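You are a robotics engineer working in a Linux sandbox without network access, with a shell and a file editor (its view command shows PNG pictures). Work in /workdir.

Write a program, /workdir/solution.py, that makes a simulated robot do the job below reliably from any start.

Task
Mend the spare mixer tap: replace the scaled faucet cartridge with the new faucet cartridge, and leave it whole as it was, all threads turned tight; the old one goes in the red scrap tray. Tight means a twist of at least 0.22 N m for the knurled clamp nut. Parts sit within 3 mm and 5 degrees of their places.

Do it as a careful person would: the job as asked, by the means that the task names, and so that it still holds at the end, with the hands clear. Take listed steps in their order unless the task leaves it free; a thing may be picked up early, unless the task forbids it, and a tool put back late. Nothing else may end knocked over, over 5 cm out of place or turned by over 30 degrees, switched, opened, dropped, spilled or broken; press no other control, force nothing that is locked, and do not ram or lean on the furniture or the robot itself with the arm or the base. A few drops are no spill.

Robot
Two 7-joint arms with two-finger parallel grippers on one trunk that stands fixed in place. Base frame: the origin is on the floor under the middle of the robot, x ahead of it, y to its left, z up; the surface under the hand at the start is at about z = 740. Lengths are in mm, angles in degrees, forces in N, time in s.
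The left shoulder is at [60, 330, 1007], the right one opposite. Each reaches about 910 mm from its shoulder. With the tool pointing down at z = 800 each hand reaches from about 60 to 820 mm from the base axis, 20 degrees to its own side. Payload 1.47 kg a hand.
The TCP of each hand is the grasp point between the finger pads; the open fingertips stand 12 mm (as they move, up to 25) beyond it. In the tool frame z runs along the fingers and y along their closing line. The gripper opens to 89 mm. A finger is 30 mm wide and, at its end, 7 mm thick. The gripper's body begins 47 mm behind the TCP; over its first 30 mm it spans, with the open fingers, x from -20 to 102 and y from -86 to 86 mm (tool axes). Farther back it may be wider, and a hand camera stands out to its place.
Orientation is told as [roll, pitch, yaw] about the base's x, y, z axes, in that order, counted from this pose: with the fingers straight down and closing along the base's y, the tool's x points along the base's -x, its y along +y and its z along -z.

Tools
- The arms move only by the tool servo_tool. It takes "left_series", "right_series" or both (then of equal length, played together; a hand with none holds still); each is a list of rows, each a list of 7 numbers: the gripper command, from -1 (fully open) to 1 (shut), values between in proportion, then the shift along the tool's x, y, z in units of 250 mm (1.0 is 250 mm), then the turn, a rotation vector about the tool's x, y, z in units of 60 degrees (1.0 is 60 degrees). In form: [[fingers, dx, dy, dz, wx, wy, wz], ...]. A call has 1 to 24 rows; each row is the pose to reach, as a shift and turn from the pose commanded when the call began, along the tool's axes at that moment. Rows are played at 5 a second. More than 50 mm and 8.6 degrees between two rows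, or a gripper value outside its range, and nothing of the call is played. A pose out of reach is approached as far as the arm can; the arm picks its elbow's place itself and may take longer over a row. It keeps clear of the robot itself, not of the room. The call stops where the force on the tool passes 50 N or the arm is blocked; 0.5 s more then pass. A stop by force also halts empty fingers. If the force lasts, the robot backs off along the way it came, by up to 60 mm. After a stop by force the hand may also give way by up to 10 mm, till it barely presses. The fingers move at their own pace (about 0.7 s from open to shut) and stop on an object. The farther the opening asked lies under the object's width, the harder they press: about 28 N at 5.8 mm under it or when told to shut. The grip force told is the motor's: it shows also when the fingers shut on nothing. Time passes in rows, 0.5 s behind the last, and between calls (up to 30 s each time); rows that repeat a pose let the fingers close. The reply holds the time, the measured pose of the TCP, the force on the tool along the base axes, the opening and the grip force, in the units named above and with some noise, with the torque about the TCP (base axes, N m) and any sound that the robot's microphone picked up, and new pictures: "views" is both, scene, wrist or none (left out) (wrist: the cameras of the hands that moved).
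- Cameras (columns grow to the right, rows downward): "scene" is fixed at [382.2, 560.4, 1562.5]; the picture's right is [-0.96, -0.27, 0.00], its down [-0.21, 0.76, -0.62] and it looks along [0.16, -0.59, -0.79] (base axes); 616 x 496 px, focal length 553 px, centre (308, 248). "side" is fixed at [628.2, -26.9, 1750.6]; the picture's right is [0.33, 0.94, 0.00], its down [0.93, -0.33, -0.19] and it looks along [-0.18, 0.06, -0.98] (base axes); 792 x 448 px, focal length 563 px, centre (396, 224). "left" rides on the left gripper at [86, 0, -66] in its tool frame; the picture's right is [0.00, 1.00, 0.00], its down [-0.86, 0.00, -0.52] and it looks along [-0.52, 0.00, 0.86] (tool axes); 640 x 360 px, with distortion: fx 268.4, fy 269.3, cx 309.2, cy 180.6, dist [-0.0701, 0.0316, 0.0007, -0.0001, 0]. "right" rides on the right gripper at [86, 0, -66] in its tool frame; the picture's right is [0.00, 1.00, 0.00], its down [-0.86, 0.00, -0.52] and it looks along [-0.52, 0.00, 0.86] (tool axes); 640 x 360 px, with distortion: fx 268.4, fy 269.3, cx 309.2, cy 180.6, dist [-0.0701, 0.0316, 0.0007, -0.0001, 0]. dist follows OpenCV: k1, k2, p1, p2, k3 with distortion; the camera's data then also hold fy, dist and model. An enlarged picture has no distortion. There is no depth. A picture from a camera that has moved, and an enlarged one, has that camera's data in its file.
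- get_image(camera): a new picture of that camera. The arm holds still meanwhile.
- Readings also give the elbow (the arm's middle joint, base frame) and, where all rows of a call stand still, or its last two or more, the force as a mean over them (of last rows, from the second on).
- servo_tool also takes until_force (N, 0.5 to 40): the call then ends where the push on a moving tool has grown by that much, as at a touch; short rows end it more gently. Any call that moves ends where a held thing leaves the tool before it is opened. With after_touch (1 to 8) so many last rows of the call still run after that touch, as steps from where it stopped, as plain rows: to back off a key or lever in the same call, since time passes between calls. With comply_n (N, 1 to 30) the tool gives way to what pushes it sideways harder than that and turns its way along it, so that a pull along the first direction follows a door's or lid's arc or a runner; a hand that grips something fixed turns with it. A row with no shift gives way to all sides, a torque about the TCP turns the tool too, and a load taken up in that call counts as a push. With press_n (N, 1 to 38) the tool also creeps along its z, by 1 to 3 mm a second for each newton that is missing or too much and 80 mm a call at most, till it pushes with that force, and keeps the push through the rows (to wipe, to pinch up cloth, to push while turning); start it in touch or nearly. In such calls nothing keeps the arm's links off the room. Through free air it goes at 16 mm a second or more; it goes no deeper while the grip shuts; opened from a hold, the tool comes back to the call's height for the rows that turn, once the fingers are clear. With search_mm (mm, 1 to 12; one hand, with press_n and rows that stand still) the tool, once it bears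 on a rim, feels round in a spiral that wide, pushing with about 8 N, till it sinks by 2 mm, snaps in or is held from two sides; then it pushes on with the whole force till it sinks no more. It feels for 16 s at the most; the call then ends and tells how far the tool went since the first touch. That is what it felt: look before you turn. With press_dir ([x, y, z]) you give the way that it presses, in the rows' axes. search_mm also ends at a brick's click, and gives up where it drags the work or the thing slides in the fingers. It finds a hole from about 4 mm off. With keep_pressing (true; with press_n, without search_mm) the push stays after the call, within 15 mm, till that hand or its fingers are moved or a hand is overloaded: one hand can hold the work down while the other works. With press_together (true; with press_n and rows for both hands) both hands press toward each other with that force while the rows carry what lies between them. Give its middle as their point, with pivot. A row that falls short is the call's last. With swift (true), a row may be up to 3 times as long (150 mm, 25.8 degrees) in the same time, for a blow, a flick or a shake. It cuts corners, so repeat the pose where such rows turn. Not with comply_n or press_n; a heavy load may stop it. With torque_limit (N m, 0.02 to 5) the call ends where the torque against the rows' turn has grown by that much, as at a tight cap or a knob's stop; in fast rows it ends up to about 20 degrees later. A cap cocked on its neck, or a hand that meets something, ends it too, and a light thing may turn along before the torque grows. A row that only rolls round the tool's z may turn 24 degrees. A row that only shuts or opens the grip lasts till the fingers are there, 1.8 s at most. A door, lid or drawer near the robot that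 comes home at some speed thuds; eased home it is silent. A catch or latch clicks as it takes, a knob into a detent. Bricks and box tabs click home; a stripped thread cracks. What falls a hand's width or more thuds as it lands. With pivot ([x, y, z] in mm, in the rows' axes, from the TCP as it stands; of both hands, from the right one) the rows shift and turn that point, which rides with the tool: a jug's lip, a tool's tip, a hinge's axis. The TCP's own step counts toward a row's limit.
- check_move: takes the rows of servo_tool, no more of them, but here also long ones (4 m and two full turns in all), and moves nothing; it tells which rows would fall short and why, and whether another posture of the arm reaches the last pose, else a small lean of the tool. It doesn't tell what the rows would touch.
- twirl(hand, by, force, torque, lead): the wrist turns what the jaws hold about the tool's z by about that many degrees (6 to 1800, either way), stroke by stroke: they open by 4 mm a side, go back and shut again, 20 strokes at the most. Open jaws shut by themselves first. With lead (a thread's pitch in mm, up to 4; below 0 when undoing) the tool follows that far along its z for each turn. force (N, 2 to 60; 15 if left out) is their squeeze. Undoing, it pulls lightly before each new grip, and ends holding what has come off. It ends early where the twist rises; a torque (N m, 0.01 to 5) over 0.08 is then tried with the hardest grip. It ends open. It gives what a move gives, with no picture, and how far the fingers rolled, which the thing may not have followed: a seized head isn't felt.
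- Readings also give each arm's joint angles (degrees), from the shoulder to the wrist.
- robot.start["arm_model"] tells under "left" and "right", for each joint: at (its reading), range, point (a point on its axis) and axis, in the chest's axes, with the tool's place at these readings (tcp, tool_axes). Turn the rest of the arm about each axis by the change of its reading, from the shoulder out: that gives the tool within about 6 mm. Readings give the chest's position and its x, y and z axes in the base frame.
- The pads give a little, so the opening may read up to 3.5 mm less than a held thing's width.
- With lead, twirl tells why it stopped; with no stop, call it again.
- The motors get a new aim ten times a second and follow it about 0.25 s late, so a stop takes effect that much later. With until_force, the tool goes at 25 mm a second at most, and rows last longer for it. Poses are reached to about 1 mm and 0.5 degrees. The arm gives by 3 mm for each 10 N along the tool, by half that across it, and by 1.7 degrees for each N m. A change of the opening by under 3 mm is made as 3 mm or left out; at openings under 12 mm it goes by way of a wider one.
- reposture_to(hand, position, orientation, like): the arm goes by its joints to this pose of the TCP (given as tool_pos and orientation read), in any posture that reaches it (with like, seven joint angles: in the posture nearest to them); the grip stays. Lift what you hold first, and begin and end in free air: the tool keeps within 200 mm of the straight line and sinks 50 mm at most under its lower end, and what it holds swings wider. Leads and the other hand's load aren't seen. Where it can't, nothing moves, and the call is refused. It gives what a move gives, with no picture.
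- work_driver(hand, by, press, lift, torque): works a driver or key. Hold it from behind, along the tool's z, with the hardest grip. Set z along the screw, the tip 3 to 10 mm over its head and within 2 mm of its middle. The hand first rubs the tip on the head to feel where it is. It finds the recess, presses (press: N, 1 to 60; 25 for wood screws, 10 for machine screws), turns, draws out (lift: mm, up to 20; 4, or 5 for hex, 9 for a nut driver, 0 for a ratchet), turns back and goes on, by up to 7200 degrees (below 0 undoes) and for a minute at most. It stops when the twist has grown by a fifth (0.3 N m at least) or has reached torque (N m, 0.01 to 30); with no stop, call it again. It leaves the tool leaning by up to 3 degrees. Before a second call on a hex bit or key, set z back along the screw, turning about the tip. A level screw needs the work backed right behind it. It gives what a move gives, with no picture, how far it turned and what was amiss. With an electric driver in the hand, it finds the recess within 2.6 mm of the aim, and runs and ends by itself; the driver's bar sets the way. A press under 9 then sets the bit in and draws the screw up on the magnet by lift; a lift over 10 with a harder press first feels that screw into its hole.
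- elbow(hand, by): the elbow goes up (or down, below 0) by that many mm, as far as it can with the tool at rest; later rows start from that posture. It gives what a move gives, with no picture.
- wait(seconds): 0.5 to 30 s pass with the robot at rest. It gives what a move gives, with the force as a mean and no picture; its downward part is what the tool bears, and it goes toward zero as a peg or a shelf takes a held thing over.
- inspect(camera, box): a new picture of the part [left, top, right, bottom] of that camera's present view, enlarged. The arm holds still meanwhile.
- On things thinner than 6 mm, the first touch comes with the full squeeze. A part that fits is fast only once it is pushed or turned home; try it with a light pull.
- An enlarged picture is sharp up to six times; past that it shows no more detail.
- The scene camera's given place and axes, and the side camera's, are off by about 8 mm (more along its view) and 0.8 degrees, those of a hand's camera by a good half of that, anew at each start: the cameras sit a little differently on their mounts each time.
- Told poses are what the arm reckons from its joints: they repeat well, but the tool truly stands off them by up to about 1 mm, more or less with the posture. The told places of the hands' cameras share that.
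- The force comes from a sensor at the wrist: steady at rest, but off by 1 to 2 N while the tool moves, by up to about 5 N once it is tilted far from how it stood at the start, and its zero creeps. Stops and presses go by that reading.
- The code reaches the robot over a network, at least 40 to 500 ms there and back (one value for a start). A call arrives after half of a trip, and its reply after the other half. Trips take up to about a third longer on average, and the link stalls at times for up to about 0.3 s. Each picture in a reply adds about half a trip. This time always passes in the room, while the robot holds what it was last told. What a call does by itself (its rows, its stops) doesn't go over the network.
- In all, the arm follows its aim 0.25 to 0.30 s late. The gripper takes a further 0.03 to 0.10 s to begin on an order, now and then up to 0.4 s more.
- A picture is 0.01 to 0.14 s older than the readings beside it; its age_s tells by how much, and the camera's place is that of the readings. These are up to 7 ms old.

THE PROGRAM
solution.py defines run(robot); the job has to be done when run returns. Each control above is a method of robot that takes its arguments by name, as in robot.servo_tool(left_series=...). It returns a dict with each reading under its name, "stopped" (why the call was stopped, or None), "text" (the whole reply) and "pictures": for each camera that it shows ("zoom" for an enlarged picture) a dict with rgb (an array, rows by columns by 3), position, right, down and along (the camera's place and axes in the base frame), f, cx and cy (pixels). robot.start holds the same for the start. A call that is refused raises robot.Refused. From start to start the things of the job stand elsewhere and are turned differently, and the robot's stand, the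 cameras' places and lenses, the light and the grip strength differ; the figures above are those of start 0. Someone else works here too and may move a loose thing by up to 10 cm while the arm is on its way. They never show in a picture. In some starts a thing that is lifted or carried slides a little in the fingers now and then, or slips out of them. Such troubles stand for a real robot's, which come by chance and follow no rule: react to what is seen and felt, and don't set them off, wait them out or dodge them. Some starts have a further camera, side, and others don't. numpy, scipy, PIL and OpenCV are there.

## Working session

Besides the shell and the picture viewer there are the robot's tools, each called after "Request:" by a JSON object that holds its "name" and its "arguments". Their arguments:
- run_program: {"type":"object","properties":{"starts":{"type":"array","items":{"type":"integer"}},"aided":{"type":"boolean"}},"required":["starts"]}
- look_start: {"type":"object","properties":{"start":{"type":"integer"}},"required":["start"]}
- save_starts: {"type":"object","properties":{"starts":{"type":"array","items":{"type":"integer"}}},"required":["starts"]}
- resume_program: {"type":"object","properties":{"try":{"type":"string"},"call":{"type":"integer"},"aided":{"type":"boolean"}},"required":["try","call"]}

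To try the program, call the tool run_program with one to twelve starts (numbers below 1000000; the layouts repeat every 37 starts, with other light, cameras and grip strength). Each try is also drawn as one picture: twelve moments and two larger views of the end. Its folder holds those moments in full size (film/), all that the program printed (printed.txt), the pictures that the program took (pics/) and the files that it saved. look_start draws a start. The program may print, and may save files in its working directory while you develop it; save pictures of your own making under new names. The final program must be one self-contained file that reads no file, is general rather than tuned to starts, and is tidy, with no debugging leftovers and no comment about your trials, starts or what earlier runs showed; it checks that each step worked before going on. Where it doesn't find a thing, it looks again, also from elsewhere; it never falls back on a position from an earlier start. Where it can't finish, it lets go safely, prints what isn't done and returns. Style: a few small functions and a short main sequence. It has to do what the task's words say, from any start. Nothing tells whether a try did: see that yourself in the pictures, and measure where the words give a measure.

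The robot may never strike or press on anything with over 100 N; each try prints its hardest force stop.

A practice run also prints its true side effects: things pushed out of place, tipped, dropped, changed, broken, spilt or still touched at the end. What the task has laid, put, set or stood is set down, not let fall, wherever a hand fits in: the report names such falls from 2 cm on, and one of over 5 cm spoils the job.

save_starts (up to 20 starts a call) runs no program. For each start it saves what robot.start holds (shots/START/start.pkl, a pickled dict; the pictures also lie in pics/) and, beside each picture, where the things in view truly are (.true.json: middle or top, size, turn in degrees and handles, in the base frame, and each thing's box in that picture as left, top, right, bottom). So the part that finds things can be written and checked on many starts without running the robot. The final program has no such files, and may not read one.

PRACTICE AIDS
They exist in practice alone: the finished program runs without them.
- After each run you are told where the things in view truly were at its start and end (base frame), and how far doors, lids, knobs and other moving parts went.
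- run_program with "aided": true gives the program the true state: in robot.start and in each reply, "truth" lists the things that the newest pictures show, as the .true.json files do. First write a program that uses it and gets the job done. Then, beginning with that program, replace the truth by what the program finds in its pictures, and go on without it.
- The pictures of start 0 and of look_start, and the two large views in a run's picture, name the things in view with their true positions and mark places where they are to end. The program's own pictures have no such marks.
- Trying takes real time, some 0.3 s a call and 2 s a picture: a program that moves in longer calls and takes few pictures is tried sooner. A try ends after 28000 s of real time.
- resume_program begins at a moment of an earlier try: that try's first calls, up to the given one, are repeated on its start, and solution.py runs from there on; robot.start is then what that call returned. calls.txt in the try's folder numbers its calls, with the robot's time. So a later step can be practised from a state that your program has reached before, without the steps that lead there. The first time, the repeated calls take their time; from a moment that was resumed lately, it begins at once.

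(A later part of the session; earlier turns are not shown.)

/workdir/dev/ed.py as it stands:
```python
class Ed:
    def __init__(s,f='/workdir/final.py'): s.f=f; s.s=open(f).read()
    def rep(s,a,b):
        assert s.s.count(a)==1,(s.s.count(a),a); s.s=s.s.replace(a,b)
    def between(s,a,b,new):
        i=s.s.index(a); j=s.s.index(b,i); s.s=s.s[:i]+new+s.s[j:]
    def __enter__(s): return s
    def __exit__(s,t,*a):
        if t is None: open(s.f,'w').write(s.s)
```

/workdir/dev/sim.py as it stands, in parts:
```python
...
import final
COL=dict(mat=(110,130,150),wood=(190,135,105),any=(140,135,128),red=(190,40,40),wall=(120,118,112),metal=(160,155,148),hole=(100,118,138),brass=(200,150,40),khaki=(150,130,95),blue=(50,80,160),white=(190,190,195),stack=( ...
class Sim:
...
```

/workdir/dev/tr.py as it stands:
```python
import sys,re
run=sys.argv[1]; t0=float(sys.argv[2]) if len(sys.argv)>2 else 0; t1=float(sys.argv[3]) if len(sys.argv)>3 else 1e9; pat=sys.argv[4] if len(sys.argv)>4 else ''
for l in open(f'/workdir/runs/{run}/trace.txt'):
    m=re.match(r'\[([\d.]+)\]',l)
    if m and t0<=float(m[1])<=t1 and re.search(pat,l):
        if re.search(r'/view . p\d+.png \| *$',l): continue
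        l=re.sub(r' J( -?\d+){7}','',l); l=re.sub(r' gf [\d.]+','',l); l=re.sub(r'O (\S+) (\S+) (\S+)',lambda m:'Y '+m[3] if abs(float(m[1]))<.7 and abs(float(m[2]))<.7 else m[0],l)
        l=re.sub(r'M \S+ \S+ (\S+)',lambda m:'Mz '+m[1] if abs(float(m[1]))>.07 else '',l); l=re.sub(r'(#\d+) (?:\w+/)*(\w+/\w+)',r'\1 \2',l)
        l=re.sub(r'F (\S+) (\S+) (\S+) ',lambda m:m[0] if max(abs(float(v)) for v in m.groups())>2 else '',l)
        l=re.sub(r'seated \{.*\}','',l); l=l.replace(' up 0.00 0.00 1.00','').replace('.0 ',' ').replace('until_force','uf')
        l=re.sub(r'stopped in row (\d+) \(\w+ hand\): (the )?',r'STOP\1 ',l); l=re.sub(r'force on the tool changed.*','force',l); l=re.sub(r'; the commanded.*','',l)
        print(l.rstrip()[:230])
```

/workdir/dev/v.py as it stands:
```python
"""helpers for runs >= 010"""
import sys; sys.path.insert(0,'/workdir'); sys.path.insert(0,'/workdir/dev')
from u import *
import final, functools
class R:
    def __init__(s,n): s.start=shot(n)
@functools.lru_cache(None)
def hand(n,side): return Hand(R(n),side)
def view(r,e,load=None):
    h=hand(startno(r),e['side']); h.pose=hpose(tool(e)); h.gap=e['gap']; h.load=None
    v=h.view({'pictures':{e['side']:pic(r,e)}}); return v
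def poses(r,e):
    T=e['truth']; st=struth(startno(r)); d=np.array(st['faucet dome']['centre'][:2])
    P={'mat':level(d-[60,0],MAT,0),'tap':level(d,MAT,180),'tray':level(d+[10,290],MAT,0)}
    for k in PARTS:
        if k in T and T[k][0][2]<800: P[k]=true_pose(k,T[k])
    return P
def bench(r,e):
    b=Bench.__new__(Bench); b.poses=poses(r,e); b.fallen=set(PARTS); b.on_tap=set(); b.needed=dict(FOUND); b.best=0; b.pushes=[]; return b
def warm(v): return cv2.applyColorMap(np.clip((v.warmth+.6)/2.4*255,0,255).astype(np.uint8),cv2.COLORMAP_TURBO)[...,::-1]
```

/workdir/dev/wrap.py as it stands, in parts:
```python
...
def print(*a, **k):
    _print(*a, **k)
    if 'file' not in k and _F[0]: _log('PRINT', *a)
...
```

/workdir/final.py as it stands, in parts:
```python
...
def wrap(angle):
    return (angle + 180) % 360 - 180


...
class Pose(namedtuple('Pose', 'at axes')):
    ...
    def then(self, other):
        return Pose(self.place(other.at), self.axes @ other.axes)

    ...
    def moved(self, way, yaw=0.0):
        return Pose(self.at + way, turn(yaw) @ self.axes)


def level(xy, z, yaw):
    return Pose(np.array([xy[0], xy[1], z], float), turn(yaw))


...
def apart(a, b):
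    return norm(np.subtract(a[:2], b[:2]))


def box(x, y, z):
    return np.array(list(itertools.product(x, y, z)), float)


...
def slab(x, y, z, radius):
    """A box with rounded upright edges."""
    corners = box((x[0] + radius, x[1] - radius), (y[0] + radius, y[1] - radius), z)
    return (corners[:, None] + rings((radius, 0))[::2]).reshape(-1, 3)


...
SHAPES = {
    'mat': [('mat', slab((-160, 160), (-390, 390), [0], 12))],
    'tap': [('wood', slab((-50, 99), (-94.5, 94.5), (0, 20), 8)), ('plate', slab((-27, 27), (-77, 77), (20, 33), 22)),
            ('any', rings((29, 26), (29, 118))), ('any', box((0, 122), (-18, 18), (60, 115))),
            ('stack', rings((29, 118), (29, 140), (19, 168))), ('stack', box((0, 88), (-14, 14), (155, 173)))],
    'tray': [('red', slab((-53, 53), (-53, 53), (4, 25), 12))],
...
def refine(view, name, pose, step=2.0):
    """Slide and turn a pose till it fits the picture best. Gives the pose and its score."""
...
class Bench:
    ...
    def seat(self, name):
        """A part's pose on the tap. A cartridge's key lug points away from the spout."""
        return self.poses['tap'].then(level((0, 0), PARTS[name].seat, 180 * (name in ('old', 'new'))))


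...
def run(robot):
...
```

View /workdir/tmp/m.png

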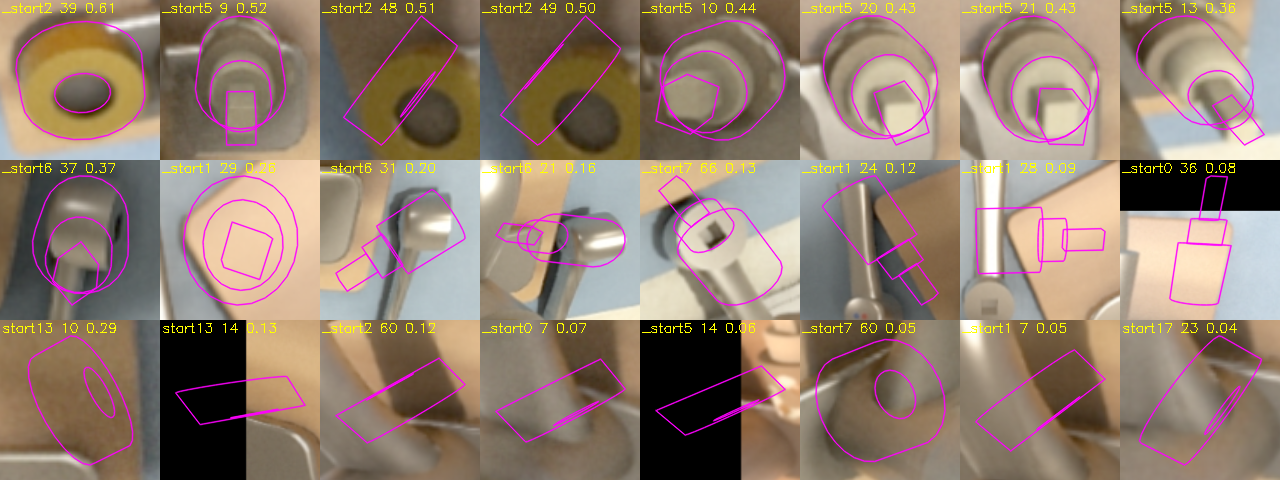

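```bash
cd /workdir && for n in 3 7 13 9 15; do echo "== $n"; python dev/tr.py 016_start$n 0 9999 | grep -B5 'not where it was' | grep -v 'travel/stroke\|open_for' | cut -c1-170; done | head -70; python dev/tr.py 016_start15 740 850 'lever' | cut -c1-170 | tail -22
```

```text
== 3
[372.6] #205 rise/move r 3  P 657 -169.2 969.8 Y 0.8  gap 0 |
[375.8] #206 travel/move r 12  P 592.5 -492.4 970.2 Y -46.7  gap 0 |
[375.8]   > spot nut True p27 591.1 -492.1 748 yaw -136.9 s0.70
[379.8] #209 travel/move r 6  P 590 -492.6 817.2 Y -46.6  gap 73.2 |  nut:567 -443 756 y-6 t0
[379.8] PRINT fit nut: it is not where it was
== 7
[323.1] #183 rise/move r 3  P 608.1 -119.6 969.9 Y 0.5  gap 0 |
[326.2] #184 travel/move r 12  P 541.3 -440.7 970.1 Y -42.8  gap 0 |
[326.2]   > spot nut True p22 541.6 -440 748 yaw -132.9 s0.73
[329.9] #187 travel/move r 6  P 541.6 -440.2 818.2 Y -43.2  gap 73.1 |  nut:480 -441 756 y-76 t0
[329.9] PRINT fit nut: it is not where it was
== 13
[499.6] #259 travel/move r 9  P 558.1 -288.1 970.6 Y -25.3  gap 0 |
[499.6]   > spot nut True p48 558.1 -287.8 748 yaw -114.9 s0.63
[503.4] #262 travel/move r 6  P 557.7 -288.5 817.7 Y -25.2  gap 73.2 |  nut:532 -343 756 y15 t0
[503.4] #263 pick_up/view r p049.png |  nut:530 -346 756 y15 t0
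[503.4] PRINT fit nut: it is not where it was
== 9
[609.9] #309 park/move l 12  P 298.7 420.4 1018.8 Y 45.3  gap 80 |
[612.2] #310 travel/unfold r 0  P 456.1 67.2 1050.6 Y 15.2  gap 80 |
[614.0] #311 travel/move r 5  P 481.2 124.1 969.5 Y 17  gap 80 |
[614.0]   > spot dome True p36 479.1 124.6 748 yaw -86.3 s0.66
[617.1] #313 travel/move r 6  P 478.2 124.6 817.3 Y 3.8  gap 80 |  dome:519 164 764 y85 t0
[617.1] PRINT fit dome: it is not where it was
== 15
[688.3]   > spot lever True p42 579.8 -241.4 754 yaw 161.5 up -0.34 0.00 0.94 s0.87
[691.7] #364 travel/move r 6  P 570.8 -238.1 823.5 O 0 -19.8 -18.4  gap 61.2 |
[691.7]   > verify lever p43 581.3 -241.4 754 yaw 161.5 up -0.34 0.00 0.94
[695.2] #366 pick_up/feel r 12 uf=5 P 573 -238.7 778.9 O 0 -19.8 -18.4  gap 61.2 |
[695.2] PRINT fit lever: it is not where it was
--
[702.2]   > spot lever True p46 579.4 -240.9 754 yaw 162 up -0.34 0.00 0.94 s0.87
[703.7] #373 travel/move r 2  P 570.7 -237.7 969.9 Y -18  gap 61.2 |
[705.5] #374 travel/move r 6  P 570.7 -237.8 824.6 O -0.1 -19.9 -17.7  gap 61.2 |
[705.5]   > verify lever p47 580.2 -240.2 754 yaw 162 up -0.34 0.00 0.94
[709.0] #376 pick_up/feel r 12 uf=5 P 571.6 -237.7 778.5 O -0.1 -19.9 -17.7  gap 61.2 |
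[709.0] PRINT fit lever: it is not where it was
[758.5] #399 push_clear/feel r 18 uf=8 P 562.1 -269.6 779.1 Y 179.7  gap 0 |  lever:572 -231 757 y-143 t20
[759.6]   > push_clear lever True
[759.6] PRINT fit lever: it had to be pushed clear
[768.4]   > spot lever True p55 592.6 -260.4 754 yaw 128 up -0.34 0.00 0.94 s0.78
[771.9]   > spot lever True p56 593.1 -259.8 754 yaw 128 up -0.34 0.00 0.94 s0.81
[780.8]   > verify lever p57 596.3 -257.7 754 yaw 128 up -0.34 0.00 0.94
[780.8]   > turned_over lever False 596.3 -257.7 754 yaw 128 up -0.34 0.00 0.94
[785.4]   > verify lever p58 597 -258.7 754 yaw 128 up -0.34 0.00 0.94
[788.6] #418 shut/jaws r 1  P 590.7 -251.8 779 O -0.1 20.3 128  gap 35.2 |  lever:572 -231 757 y-141 t19
[790.7] #419 rise/move r 7  P 591.5 -252.6 969.8 Y 128.2  gap 35.2 |  lever:569 -227 959 y-139 t5
[793.8] #420 travel/move r 12  P 561.7 -70.1 970.3 Y -176.9  gap 34.7 |  lever:528 -74 957 y-83 t2
[796.8] #421 set_on/feel r 16 uf=4 P 562.3 -70.3 931.8 Y -176.9  gap 34.7 |  lever:528 -74 919 y-83 t2 STOP12 force
[798.5] #422 set_on/press r 5 press_n=8 P 562.8 -70.2 931.5 Y -176.9 F 0.2 -0.9 7.3  gap 34.7 |  lever:529 -74 920 y-83 t2
[808.4] #423 set_on/press r 3 press_n=8 search_mm=6 P 559.5 -69 923.7 O 0 1.3 -179.5  gap 34.5 |  lever:527 -73 916 y-84 t7 the right tool went since the first touch: [-3
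[818.3] #424 set_on/press r 3 press_n=8 search_mm=6 P 558.4 -69.2 918.3 O -0.6 1.8 179.9  gap 34.5 |  lever:525 -73 907 y-84 t1 the right tool went since the first touch:
[819.6] #425 open_for/jaws r 1  P 558.4 -69.2 918.3 O -0.6 1.8 179.9  gap 60.7 |  lever:525 -72 906 y-86 t2
[828.6] #431 feel_top/feel r 10 uf=4 P 559.3 -70.8 941.3 Y 0.1  gap 0 |  lever:525 -72 907 y-86 t0 STOP10 force
[828.6]   > feel_top lever 0.8  axis 558.6 -70.7 748 yaw -179.8
[831.3] #432 press_home/press r 10 press_n=26 P 559.2 -71 939.8 Y 0.1 F -7.1 -6.5 24.4  gap 0 |  new:561 -69 868 y-89 t0 lever:525 -72 906 y-86 t0 heard: snap
[837.7]   > feel_top lever -0.6  axis 558.6 -70.7 748 yaw -179.8
```

```bash
cd /workdir/dev && cat > v18.py <<'E'
from v import *
import glob, final
new=list(SHAPES['tap']); old=list(new); old[1]=('any',slab((-27,27),(-77,77),(20,26),22))
out=[]
for r in sorted(glob.glob('/workdir/runs/016_start*')):
    L=log(r)
    for e in [e for e in L if 'hover' in e['tag']][:6:2]:
        v=view(r,e); p0=poses(r,e)['tap']; row=[]
        for S in (old,new):
            final.SHAPES['tap']=S; p,s=refine(v,'tap',p0.moved([2,-2,0],1)); row+=[*(p.at-p0.at)[:2],wrap(p.yaw-180),s]
        out.append(row)
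out=np.array(out); print(len(out)); print('old',out[:,:4].mean(0).round(2),out[:,:4].std(0).round(2)); print('new',out[:,4:].mean(0).round(2),out[:,4:].std(0).round(2),'min',out[:,7].min())
E
python v18.py
```

```text
36
old [-0.04  0.1   0.31  0.95] [1.31 1.45 0.52 0.03]
new [-0.06  0.02  0.35  0.95] [1.34 1.5  0.55 0.03] min 0.7933524250114051
```

```bash
cd /workdir/dev && python - <<'E'
from ed import Ed
with Ed() as e:
    e.rep('''    nudge = (0, 0, 0, 0, 3, -3)[bench.failures % 6]
    target = seat.then(hand.grasp).then(level((nudge, 0), 0, nudge))
''','''    target = seat.then(hand.grasp)
''')
    e.rep('''    except (Stuck, robot.Refused) as trouble:
        print(f'Stopped''','''    except Exception as trouble:    # whatever it is, the hands still have to let go and withdraw
        print(f'Stopped''')
E
cd .. && python -m pyflakes final.py 2>&1 | head; awk 'length>135' final.py | wc -l; sed -n '/^class Bench/,/^def grip/p' final.py | sed -n 1,48p; cd dev; (python sim.py 0 | tail -2; python sim.py 13 "[('slip','nut',20,1),('slip','old',20,1)]" | tail -5; python sim.py 6 "[('slip','dome',20,2),('slip','new',20,1)]" | tail -5) 2>&1 | cut -c1-200
```

```text
python3.13: No module named pyflakes
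1
class Bench:
    """The two hands, and what is known of the things before them."""

    def __init__(self, robot):
        self.hands = right, left = Hand(robot, 'right'), Hand(robot, 'left')
        right.other, left.other = left, right
        self.worker, self.eye = None, right                 # the hand that works at the tap, and the one that looks
        self.poses = {}                                     # of the things that stand loose
        self.on_tap = {'lever', 'dome', 'nut', 'old'}
        self.fallen = set()                                 # the parts that were lost, and may lie any way up
        self.needed, self.best = dict(FOUND), 0             # a search in vain lowers the score needed to the best it saw
        self.pushes = []                                    # from where the part that is wanted has been pushed
        self.failures = 0                                   # of the step at hand
        self.seated = {}                                    # for each seat, the height felt before the tap was stripped

    def covers(self, name, at, margin=0, piece=0):
        outline, local = SHAPES[name][piece][1][:, :2], self.poses[name].local([at[0], at[1], MAT])[:2]
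        return bool((local > outline.min(0) - margin).all() and (local < outline.max(0) + margin).all())

    def floor(self, name, at):
        """The height at which a thing would lie at a place, or None where it is not sought."""
        if name != 'mat' and not self.covers('mat', at, 25):
            return None
        ledges = (('tap', 0, 20), ('tap', 1, 33), ('tray', 0, 4)) * (name in PARTS)
        return MAT + max((rise for other, piece, rise in ledges if self.covers(other, at, 0, piece)), default=0)

    def screen(self, view, name):
        """Blank out of a view what could be taken for a part: the table, glare on the base and tray, and the other things.
        On the base, khaki has to be greener than the wood."""
        mat, base, tray = (view.mask(self.poses[ground].place(SHAPES[ground][0][1] * size))
                           for ground, size in (('mat', 0.97), ('tap', 1), ('tray', 1)))
        view.seen *= mat & ~((base | tray) & view.glaring)
        view.maps['khaki'][base] = np.clip((0.43 * view.warmth - view.redness) / 0.02, -1, view.maps['khaki'])[base]
        grounds = ('mat', 'red', 'wood') + ('plate',) * (name not in ('lever', 'dome'))
        for other, pose in self.poses.items():
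            for colour, piece in pieces_of(other, pose):
                if other != name and colour not in grounds:
                    view.hide(piece)

    def spot(self, views, name):
        """Find a thing in some views: where it was, or else anywhere. Tells whether it shows."""
        for view in views:
            if name in PARTS:
                self.screen(view, name)
        pose, score = best_of(refine(view, name, self.poses[name]) for view in views if name in self.poses)
        if score < FOUND[name] + 0.1 or name in self.fallen:
            rests = RESTS[name] if name in self.fallen else RESTS[name][:1]
            yaw = pose.yaw if pose else 0
Traceback (most recent call last):
  File "/workdir/dev/sim.py", line 129, in <module>
    Sim.show=len(sys.argv)>3; main(int(sys.argv[1]),eval(sys.argv[2]) if len(sys.argv)>2 else ())
                              ~~~~^^^^^^^^^^^^^^^^^^^^^^^^^^^^^^^^^^^^^^^^^^^^^^^^^^^^^^^^^^^^^^^
  File "/workdir/dev/sim.py", line 121, in main
    r=Sim(n,troubles); t=time.time(); P=final.persist
  File "/workdir/dev/sim.py", line 15, in __init__
    s.start=s.reply(); s.start['pictures']={k:s.render(k) for k in s.H}
                                              ~~~~~~~~^^^
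  File "/workdir/dev/sim.py", line 43, in render
    elif ((q-v.origin)@p['along']).min()>10: im[v.mask(q)]=COL[c]
                                                           ~~~^^^
KeyError: 'plate'
Traceback (most recent call last):
  File "/workdir/dev/sim.py", line 129, in <module>
    Sim.show=len(sys.argv)>3; main(int(sys.argv[1]),eval(sys.argv[2]) if len(sys.argv)>2 else ())
                              ~~~~^^^^^^^^^^^^^^^^^^^^^^^^^^^^^^^^^^^^^^^^^^^^^^^^^^^^^^^^^^^^^^^
  File "/workdir/dev/sim.py", line 121, in main
    r=Sim(n,troubles); t=time.time(); P=final.persist
  File "/workdir/dev/sim.py", line 15, in __init__
    s.start=s.reply(); s.start['pictures']={k:s.render(k) for k in s.H}
                                              ~~~~~~~~^^^
  File "/workdir/dev/sim.py", line 43, in render
    elif ((q-v.origin)@p['along']).min()>10: im[v.mask(q)]=COL[c]
                                                           ~~~^^^
KeyError: 'plate'
Traceback (most recent call last):
  File "/workdir/dev/sim.py", line 129, in <module>
    Sim.show=len(sys.argv)>3; main(int(sys.argv[1]),eval(sys.argv[2]) if len(sys.argv)>2 else ())
                              ~~~~^^^^^^^^^^^^^^^^^^^^^^^^^^^^^^^^^^^^^^^^^^^^^^^^^^^^^^^^^^^^^^^
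  File "/workdir/dev/sim.py", line 121, in main
    r=Sim(n,troubles); t=time.time(); P=final.persist
  File "/workdir/dev/sim.py", line 15, in __init__
    s.start=s.reply(); s.start['pictures']={k:s.render(k) for k in s.H}
                                              ~~~~~~~~^^^
  File "/workdir/dev/sim.py", line 43, in render
    elif ((q-v.origin)@p['along']).min()>10: im[v.mask(q)]=COL[c]
                                                           ~~~^^^
KeyError: 'plate'
```

```bash
cd /workdir/dev && sed -i "s/^COL=dict(/COL=dict(plate=(140,135,128),/" sim.py && (python sim.py 0 | tail -2; python sim.py 13 "[('slip','nut',20,1),('slip','old',20,1)]" | tail -3; python sim.py 6 "[('slip','dome',20,2),('slip','new',20,1)]" | tail -3) 2>&1 | cut -c1-200; awk 'length>130 {print FILENAME": "FNR": "length}' ../final.py; cat chk.py
```

```text
The tap is mended.
0 t 467 cpu 8 calls 223 pics 36 turned 1095 [('new', [0.0, -0.0, 0.0], -3), ('lever', [-0.8, 0.0, 0.0], 0)] old [1. 0. 4.]
607s cpu 26 fit lever [ -0.  -0. 142.] right
The tap is mended.
13 t 612 cpu 26 calls 277 pics 47 turned 1095 [('new', [-0.0, -0.0, 0.0], 0), ('lever', [-0.1, -0.0, 0.0], 0)] old [-34. -10.  22.]
776s cpu 30 fit lever [ -0.  -0. 142.] left
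The tap is mended.
6 t 782 cpu 30 calls 334 pics 63 turned 1095 [('new', [-0.0, -0.0, 0.0], -1), ('lever', [-0.2, -0.0, 0.0], 0)] old [-0. -0.  4.]
../final.py: 324: 136
../final.py: 636: 134
import sys,re,glob
for f in sorted(glob.glob(f'/workdir/runs/{sys.argv[1]}_start*/trace.txt')):
    L=open(f).read().split('\n')
    tw=[float(re.search(r' M \S+ \S+ (\S+)',l)[1]) for l in L if '/tighten' in l and ' M ' in l]
    tops=[l.split()[3:5] for l in L if '> feel_top' in l]
    snaps=sum('snap' in l for l in L if 'PRINT' not in l)
    F=max(max(abs(float(v)) for v in m.groups()) for l in L for m in [re.search(r' F (\S+) (\S+) (\S+)',l)] if m)
    print(f.split('/')[-2],'twist',tw[-1:], 'snaps',snaps,'maxF',F,' '.join(':'.join(t) for t in tops), 'cracks' if any('crack' in l for l in L) else '')
```

```bash
cd /workdir/dev && python - <<'E'
from ed import Ed
with Ed() as e:
    e.rep('''    tips = [[('any', box((-19, 19), (side * 41, side * 56), (2, 10))), ('dark', box((-15, 15), (side * 44.45, side * 51.45), (-12, 2)))]
            for side in (1, -1)]
''','''    tips = [[('any', box((-19, 19), (side * 41, side * 56), (2, 10))),
             ('dark', box((-15, 15), (side * 44.45, side * 51.45), (-12, 2)))] for side in (1, -1)]
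''')
    e.rep('''                choices += [(pose, room - 0.03 * apart(at, self.poses['tap'].at) - 0.07 * abs(x + 10) - 18 * shared)] * bool(room > 5)
''','''                if room > 5:
                    choices.append((pose, room - 0.03 * apart(at, self.poses['tap'].at) - 0.07 * abs(x + 10) - 18 * shared))
''')
E
cd .. && cp final.py dev/final_run017.py && cat final.py dev/wrap.py > solution.py && python -m py_compile solution.py && (cd dev && python sim.py 3 | tail -2)
```

```text
The tap is mended.
3 t 471 cpu 9 calls 222 pics 34 turned 1095 [('new', [-0.0, -0.0, 0.0], 0), ('lever', [0.1, 0.0, 0.0], 0)] old [0. 0. 4.]
```

Request:
{"name": "run_program", "arguments": {"starts": [76,119,158,196,234,273,312,351,389,420,450,504]}}

```text
start 76: the program ran to its end; ended at 487 s after 283 calls; force stops 0; side effects: none; picture: runs/017_start76/film.png
truly, at the start (base frame, mm): new faucet cartridge middle [568.0, -290.0, 784.0], turned -109.0 degrees; faucet dome middle [608.0, -120.0, 869.0], turned -90.0 degrees; spare faucet lever middle [574.0, -120.0, 906.0], turned -90.0 degrees; scrap top [618.0, 170.0, 752.0], turned -90.0 degrees; red scrap tray middle [618.0, 170.0, 760.0], turned -90.0 degrees; spare mixer tap middle [573.0, -120.0, 807.0], turned -90.0 degrees; faucet board middle [548.0, -120.0, 744.0], turned -90.0 degrees
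truly, at the end (base frame, mm): new faucet cartridge middle [609.0, -120.0, 868.0], turned -90.0 degrees; faucet dome middle [608.0, -120.0, 869.0], turned -89.0 degrees; spare faucet lever middle [574.0, -120.0, 906.0], turned -90.0 degrees; scaled faucet cartridge middle [621.0, 169.0, 788.0], turned -76.0 degrees; scrap top [618.0, 170.0, 752.0], turned -90.0 degrees
The tap is mended.
time 487.2

start 119: the program ran to its end; ended at 1101 s after 517 calls; force stops 0; side effects: none; picture: runs/017_start119/film.png
truly, at the start (base frame, mm): new faucet cartridge middle [520.0, -195.0, 784.0], turned 6.0 degrees; faucet dome middle [608.0, -20.0, 869.0], turned -90.0 degrees; spare faucet lever middle [574.0, -20.0, 906.0], turned -90.0 degrees; scrap top [618.0, 270.0, 752.0], turned -90.0 degrees; spare mixer tap middle [573.0, -20.0, 807.0], turned -90.0 degrees; faucet board middle [548.0, -20.0, 744.0], turned -90.0 degrees
truly, at the end (base frame, mm): new faucet cartridge middle [610.0, -20.0, 868.0], turned -90.0 degrees; knurled clamp nut middle [608.0, -20.0, 863.0], turned 101.0 degrees; faucet dome middle [608.0, -20.0, 869.0], turned -89.0 degrees; spare faucet lever middle [565.0, -87.0, 791.0], turned 161.0 degrees; scaled faucet cartridge middle [620.0, 271.0, 788.0], turned -66.0 degrees; scrap top [618.0, 270.0, 752.0], turned -90.0 degrees; spare mixer tap middle [573.0, -20.0, 807.0], turned -90.0 degrees; faucet board middle [548.0, -20.0, 744.0], turned -90.0 degrees; faucet leaflet middle [840.0, 40.0, 873.0], turned -95.0 degrees; red scrap tray middle [618.0, 270.0, 760.0], turned -90.0 degrees; lavender guest soap middle [817.0, 330.0, 759.0], turned -86.0 degrees
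remove lever: the fingers are empty
fit lever: it had to be pushed clear
fit lever: it had to be pushed clear
fit lever: it had to be pushed clear
fit lever: cannot see the lever
fit lever: it is not on the tap
fit lever: cannot see the lever
fit lever: it is not on the tap
fit lever: cannot see the lever
fit lever: it is not on the tap
fit lever: cannot see the lever
fit lever: it is not on the tap
fit lever: cannot see the lever
fit lever: it is not on the tap
fit lever: cannot see the lever
fit lever: it is not on the tap
Stopped: 15 tries have failed. Not done: fit lever
e "solution.py", line 485, in park
    self.rise()
    ~~~~~~~~~^^
  File "solution.py", line 480, in rise
    self.move(top, 6)
    ~~~~~~~~~^^^^^^^^
  File "solution.py", line 458, in move
    if self.play(rows + rows[-1:]):
       ~~~~~~~~~^^^^^^^^^^^^^^^^^^
  File "solution.py", line 388, in play
    reply = self.robot.servo_tool(**{self.side + '_series': series}, **options)
  File "solution.py", line 1132, in call
    if _NOW[0] > _LIMIT: raise TimeoutError('development time limit')
                         ^^^^^^^^^^^^^^^^^^^^^^^^^^^^^^^^^^^^^^^^^^^^
TimeoutError: development time limit

time 1101.3

start 158: the program ran to its end; ended at 444 s after 258 calls; force stops 0; side effects: none; picture: runs/017_start158/film.png
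truly, at the start (base frame, mm): new faucet cartridge middle [538.0, -145.0, 784.0], turned 1.0 degrees; faucet dome middle [658.0, 30.0, 869.0], turned -90.0 degrees; spare faucet lever middle [624.0, 30.0, 906.0], turned -90.0 degrees; scrap top [668.0, 320.0, 752.0], turned -90.0 degrees
truly, at the end (base frame, mm): new faucet cartridge middle [660.0, 30.0, 868.0], turned -89.0 degrees; faucet dome middle [659.0, 30.0, 869.0], turned -91.0 degrees; spare faucet lever middle [625.0, 31.0, 906.0], turned -91.0 degrees; scaled faucet cartridge middle [669.0, 318.0, 788.0], turned -151.0 degrees; scrap top [668.0, 320.0, 752.0], turned -90.0 degrees
The tap is mended.
time 443.7

start 196: the program ran to its end; ended at 543 s after 263 calls; force stops 0; side effects: none; picture: runs/017_start196/film.png
truly, at the start (base frame, mm): new faucet cartridge middle [537.0, -379.0, 784.0], turned 18.0 degrees; faucet dome middle [608.0, -170.0, 869.0], turned -90.0 degrees; spare faucet lever middle [574.0, -170.0, 906.0], turned -90.0 degrees; scrap top [618.0, 120.0, 752.0], turned -90.0 degrees; red scrap tray middle [618.0, 120.0, 760.0], turned -90.0 degrees; spare mixer tap middle [573.0, -170.0, 807.0], turned -90.0 degrees; faucet board middle [548.0, -170.0, 744.0], turned -90.0 degrees
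truly, at the end (base frame, mm): new faucet cartridge middle [609.0, -170.0, 868.0], turned -90.0 degrees; faucet dome middle [608.0, -170.0, 869.0], turned -90.0 degrees; spare faucet lever middle [574.0, -170.0, 906.0], turned -90.0 degrees; scaled faucet cartridge middle [621.0, 122.0, 788.0], turned -80.0 degrees; scrap top [618.0, 120.0, 752.0], turned -90.0 degrees; faucet board middle [548.0, -170.0, 744.0], turned -90.0 degrees
The tap is mended.
time 543.2

start 234: the program ran to its end; ended at 520 s after 255 calls; force stops 0; side effects: none; picture: runs/017_start234/film.png
truly, at the start (base frame, mm): new faucet cartridge middle [605.0, -345.0, 784.0], turned 24.0 degrees; faucet dome middle [558.0, -170.0, 869.0], turned -90.0 degrees; spare faucet lever middle [524.0, -170.0, 906.0], turned -90.0 degrees; scrap top [568.0, 120.0, 752.0], turned -90.0 degrees
truly, at the end (base frame, mm): new faucet cartridge middle [560.0, -170.0, 868.0], turned -89.0 degrees; faucet dome middle [559.0, -170.0, 869.0], turned -88.0 degrees; spare faucet lever middle [525.0, -170.0, 906.0], turned -89.0 degrees; scaled faucet cartridge middle [569.0, 120.0, 788.0], turned 11.0 degrees; scrap top [568.0, 120.0, 752.0], turned -90.0 degrees; faucet board middle [498.0, -170.0, 744.0], turned -90.0 degrees; spare mixer tap middle [524.0, -170.0, 807.0], turned -90.0 degrees
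fit dome: it is not where it was
The tap is mended.
time 519.6

start 273: the program ran to its end; ended at 482 s after 268 calls; force stops 0; side effects: none; picture: runs/017_start273/film.png
truly, at the start (base frame, mm): new faucet cartridge middle [653.0, -222.0, 784.0], turned 9.0 degrees; faucet dome middle [658.0, -70.0, 869.0], turned -90.0 degrees; spare faucet lever middle [624.0, -70.0, 906.0], turned -90.0 degrees; scrap top [668.0, 220.0, 752.0], turned -90.0 degrees
truly, at the end (base frame, mm): new faucet cartridge middle [660.0, -69.0, 868.0], turned -90.0 degrees; faucet dome middle [659.0, -69.0, 869.0], turned -89.0 degrees; spare faucet lever middle [625.0, -69.0, 906.0], turned -90.0 degrees; scaled faucet cartridge middle [669.0, 220.0, 788.0], turned -70.0 degrees; scrap top [668.0, 220.0, 752.0], turned -90.0 degrees
The tap is mended.
time 482.1

start 312: the program ran to its end; ended at 580 s after 285 calls; force stops 0; side effects: none; picture: runs/017_start312/film.png
truly, at the start (base frame, mm): new faucet cartridge middle [640.0, -341.0, 784.0], turned 52.0 degrees; faucet dome middle [608.0, -120.0, 869.0], turned -90.0 degrees; spare faucet lever middle [574.0, -120.0, 906.0], turned -90.0 degrees; scrap top [618.0, 170.0, 752.0], turned -90.0 degrees; spare mixer tap middle [573.0, -120.0, 807.0], turned -90.0 degrees; faucet board middle [548.0, -120.0, 744.0], turned -90.0 degrees; red scrap tray middle [618.0, 170.0, 760.0], turned -90.0 degrees
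truly, at the end (base frame, mm): new faucet cartridge middle [610.0, -120.0, 868.0], turned -89.0 degrees; faucet dome middle [609.0, -120.0, 869.0], turned -89.0 degrees; spare faucet lever middle [575.0, -120.0, 906.0], turned -89.0 degrees; scaled faucet cartridge middle [619.0, 170.0, 788.0], turned -113.0 degrees; scrap top [618.0, 170.0, 752.0], turned -90.0 degrees
fit dome: it is not where it was
The tap is mended.
time 579.9

start 351: the program ran to its end; ended at 552 s after 289 calls; force stops 0; side effects: none; picture: runs/017_start351/film.png
truly, at the start (base frame, mm): new faucet cartridge middle [728.0, -337.0, 784.0], turned -179.0 degrees; faucet dome middle [658.0, -170.0, 869.0], turned -90.0 degrees; spare faucet lever middle [624.0, -170.0, 906.0], turned -90.0 degrees; scrap top [668.0, 120.0, 752.0], turned -90.0 degrees; spare mixer tap middle [623.0, -170.0, 807.0], turned -90.0 degrees; faucet board middle [598.0, -170.0, 744.0], turned -90.0 degrees
truly, at the end (base frame, mm): new faucet cartridge middle [660.0, -170.0, 868.0], turned -90.0 degrees; faucet dome middle [659.0, -170.0, 869.0], turned -90.0 degrees; spare faucet lever middle [625.0, -170.0, 906.0], turned -90.0 degrees; scaled faucet cartridge middle [668.0, 118.0, 788.0], turned -144.0 degrees; scrap top [668.0, 120.0, 752.0], turned -90.0 degrees
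The tap is mended.
time 551.6

start 389: the program ran to its end; ended at 530 s after 288 calls; force stops 0; side effects: none; picture: runs/017_start389/film.png
truly, at the start (base frame, mm): new faucet cartridge middle [602.0, -176.0, 784.0], turned -140.0 degrees; faucet dome middle [658.0, 30.0, 869.0], turned -90.0 degrees; spare faucet lever middle [624.0, 30.0, 906.0], turned -90.0 degrees; scrap top [668.0, 320.0, 752.0], turned -90.0 degrees
truly, at the end (base frame, mm): new faucet cartridge middle [660.0, 30.0, 868.0], turned -89.0 degrees; faucet dome middle [658.0, 30.0, 869.0], turned -91.0 degrees; spare faucet lever middle [624.0, 30.0, 906.0], turned -89.0 degrees; scaled faucet cartridge middle [668.0, 319.0, 788.0], turned -151.0 degrees; scrap top [668.0, 320.0, 752.0], turned -90.0 degrees
The tap is mended.
time 529.9

start 420: the program ran to its end; ended at 545 s after 306 calls; force stops 0; side effects: none; picture: runs/017_start420/film.png
truly, at the start (base frame, mm): new faucet cartridge middle [710.0, -271.0, 784.0], turned -151.0 degrees; faucet dome middle [708.0, -120.0, 869.0], turned -90.0 degrees; spare faucet lever middle [674.0, -120.0, 906.0], turned -90.0 degrees; scrap top [718.0, 170.0, 752.0], turned -90.0 degrees
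truly, at the end (base frame, mm): new faucet cartridge middle [709.0, -120.0, 868.0], turned -90.0 degrees; faucet dome middle [708.0, -120.0, 869.0], turned -90.0 degrees; spare faucet lever middle [674.0, -121.0, 906.0], turned -88.0 degrees; scaled faucet cartridge middle [720.0, 169.0, 788.0], turned -75.0 degrees; scrap top [718.0, 170.0, 752.0], turned -90.0 degrees
remove dome: the fingers are empty
The tap is mended.
time 545.2

start 450: the program ran to its end; ended at 575 s after 318 calls; force stops 0; side effects: none; picture: runs/017_start450/film.png
truly, at the start (base frame, mm): new faucet cartridge middle [714.0, -163.0, 784.0], turned 117.0 degrees; faucet dome middle [658.0, 30.0, 869.0], turned -90.0 degrees; spare faucet lever middle [624.0, 30.0, 906.0], turned -90.0 degrees; scrap top [668.0, 320.0, 752.0], turned -90.0 degrees
truly, at the end (base frame, mm): new faucet cartridge middle [659.0, 30.0, 868.0], turned -90.0 degrees; faucet dome middle [659.0, 30.0, 869.0], turned -90.0 degrees; spare faucet lever middle [624.0, 30.0, 906.0], turned -90.0 degrees; scaled faucet cartridge middle [668.0, 318.0, 788.0], turned -151.0 degrees; scrap top [668.0, 320.0, 752.0], turned -90.0 degrees
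fit new: the fingers are empty
The tap is mended.
time 574.8

start 504: the program ran to its end; ended at 598 s after 295 calls; force stops 0; side effects: none; picture: runs/017_start504/film.png
truly, at the start (base frame, mm): new faucet cartridge middle [672.0, -143.0, 784.0], turned 142.0 degrees; faucet dome middle [608.0, 30.0, 869.0], turned -90.0 degrees; spare faucet lever middle [574.0, 30.0, 906.0], turned -90.0 degrees; scrap top [618.0, 320.0, 752.0], turned -90.0 degrees; spare mixer tap middle [573.0, 30.0, 807.0], turned -90.0 degrees; faucet board middle [548.0, 30.0, 744.0], turned -90.0 degrees; red scrap tray middle [618.0, 320.0, 760.0], turned -90.0 degrees
truly, at the end (base frame, mm): new faucet cartridge middle [610.0, 30.0, 868.0], turned -91.0 degrees; faucet dome middle [608.0, 30.0, 869.0], turned -90.0 degrees; spare faucet lever middle [574.0, 30.0, 906.0], turned -91.0 degrees; scaled faucet cartridge middle [618.0, 320.0, 788.0], turned -61.0 degrees; scrap top [618.0, 320.0, 752.0], turned -90.0 degrees; red scrap tray middle [618.0, 320.0, 760.0], turned -90.0 degrees
fit nut: the fingers are empty
fit nut: the fingers are empty
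The tap is mended.
time 598.1
```

```bash
cd /workdir; ls; ls runs | tail -30; wc -l final.py solution.py
```

```text
__pycache__
dev
exp.py
final.py
lib.py
mock.py
montage.py
pics
pl.py
runs
shots
solution.py
start0
tmp
v1.py
v2.py
viz.py
015_start3
015_start4
015_start5
015_start6
015_start7
015_start9
016_start0
016_start1
016_start13
016_start15
016_start17
016_start2
016_start3
016_start4
016_start5
016_start6
016_start7
016_start9
017_start119
017_start158
017_start196
017_start234
017_start273
017_start312
017_start351
017_start389
017_start420
017_start450
017_start504
017_start76
  1100 final.py
  1177 solution.py
  2277 total
```

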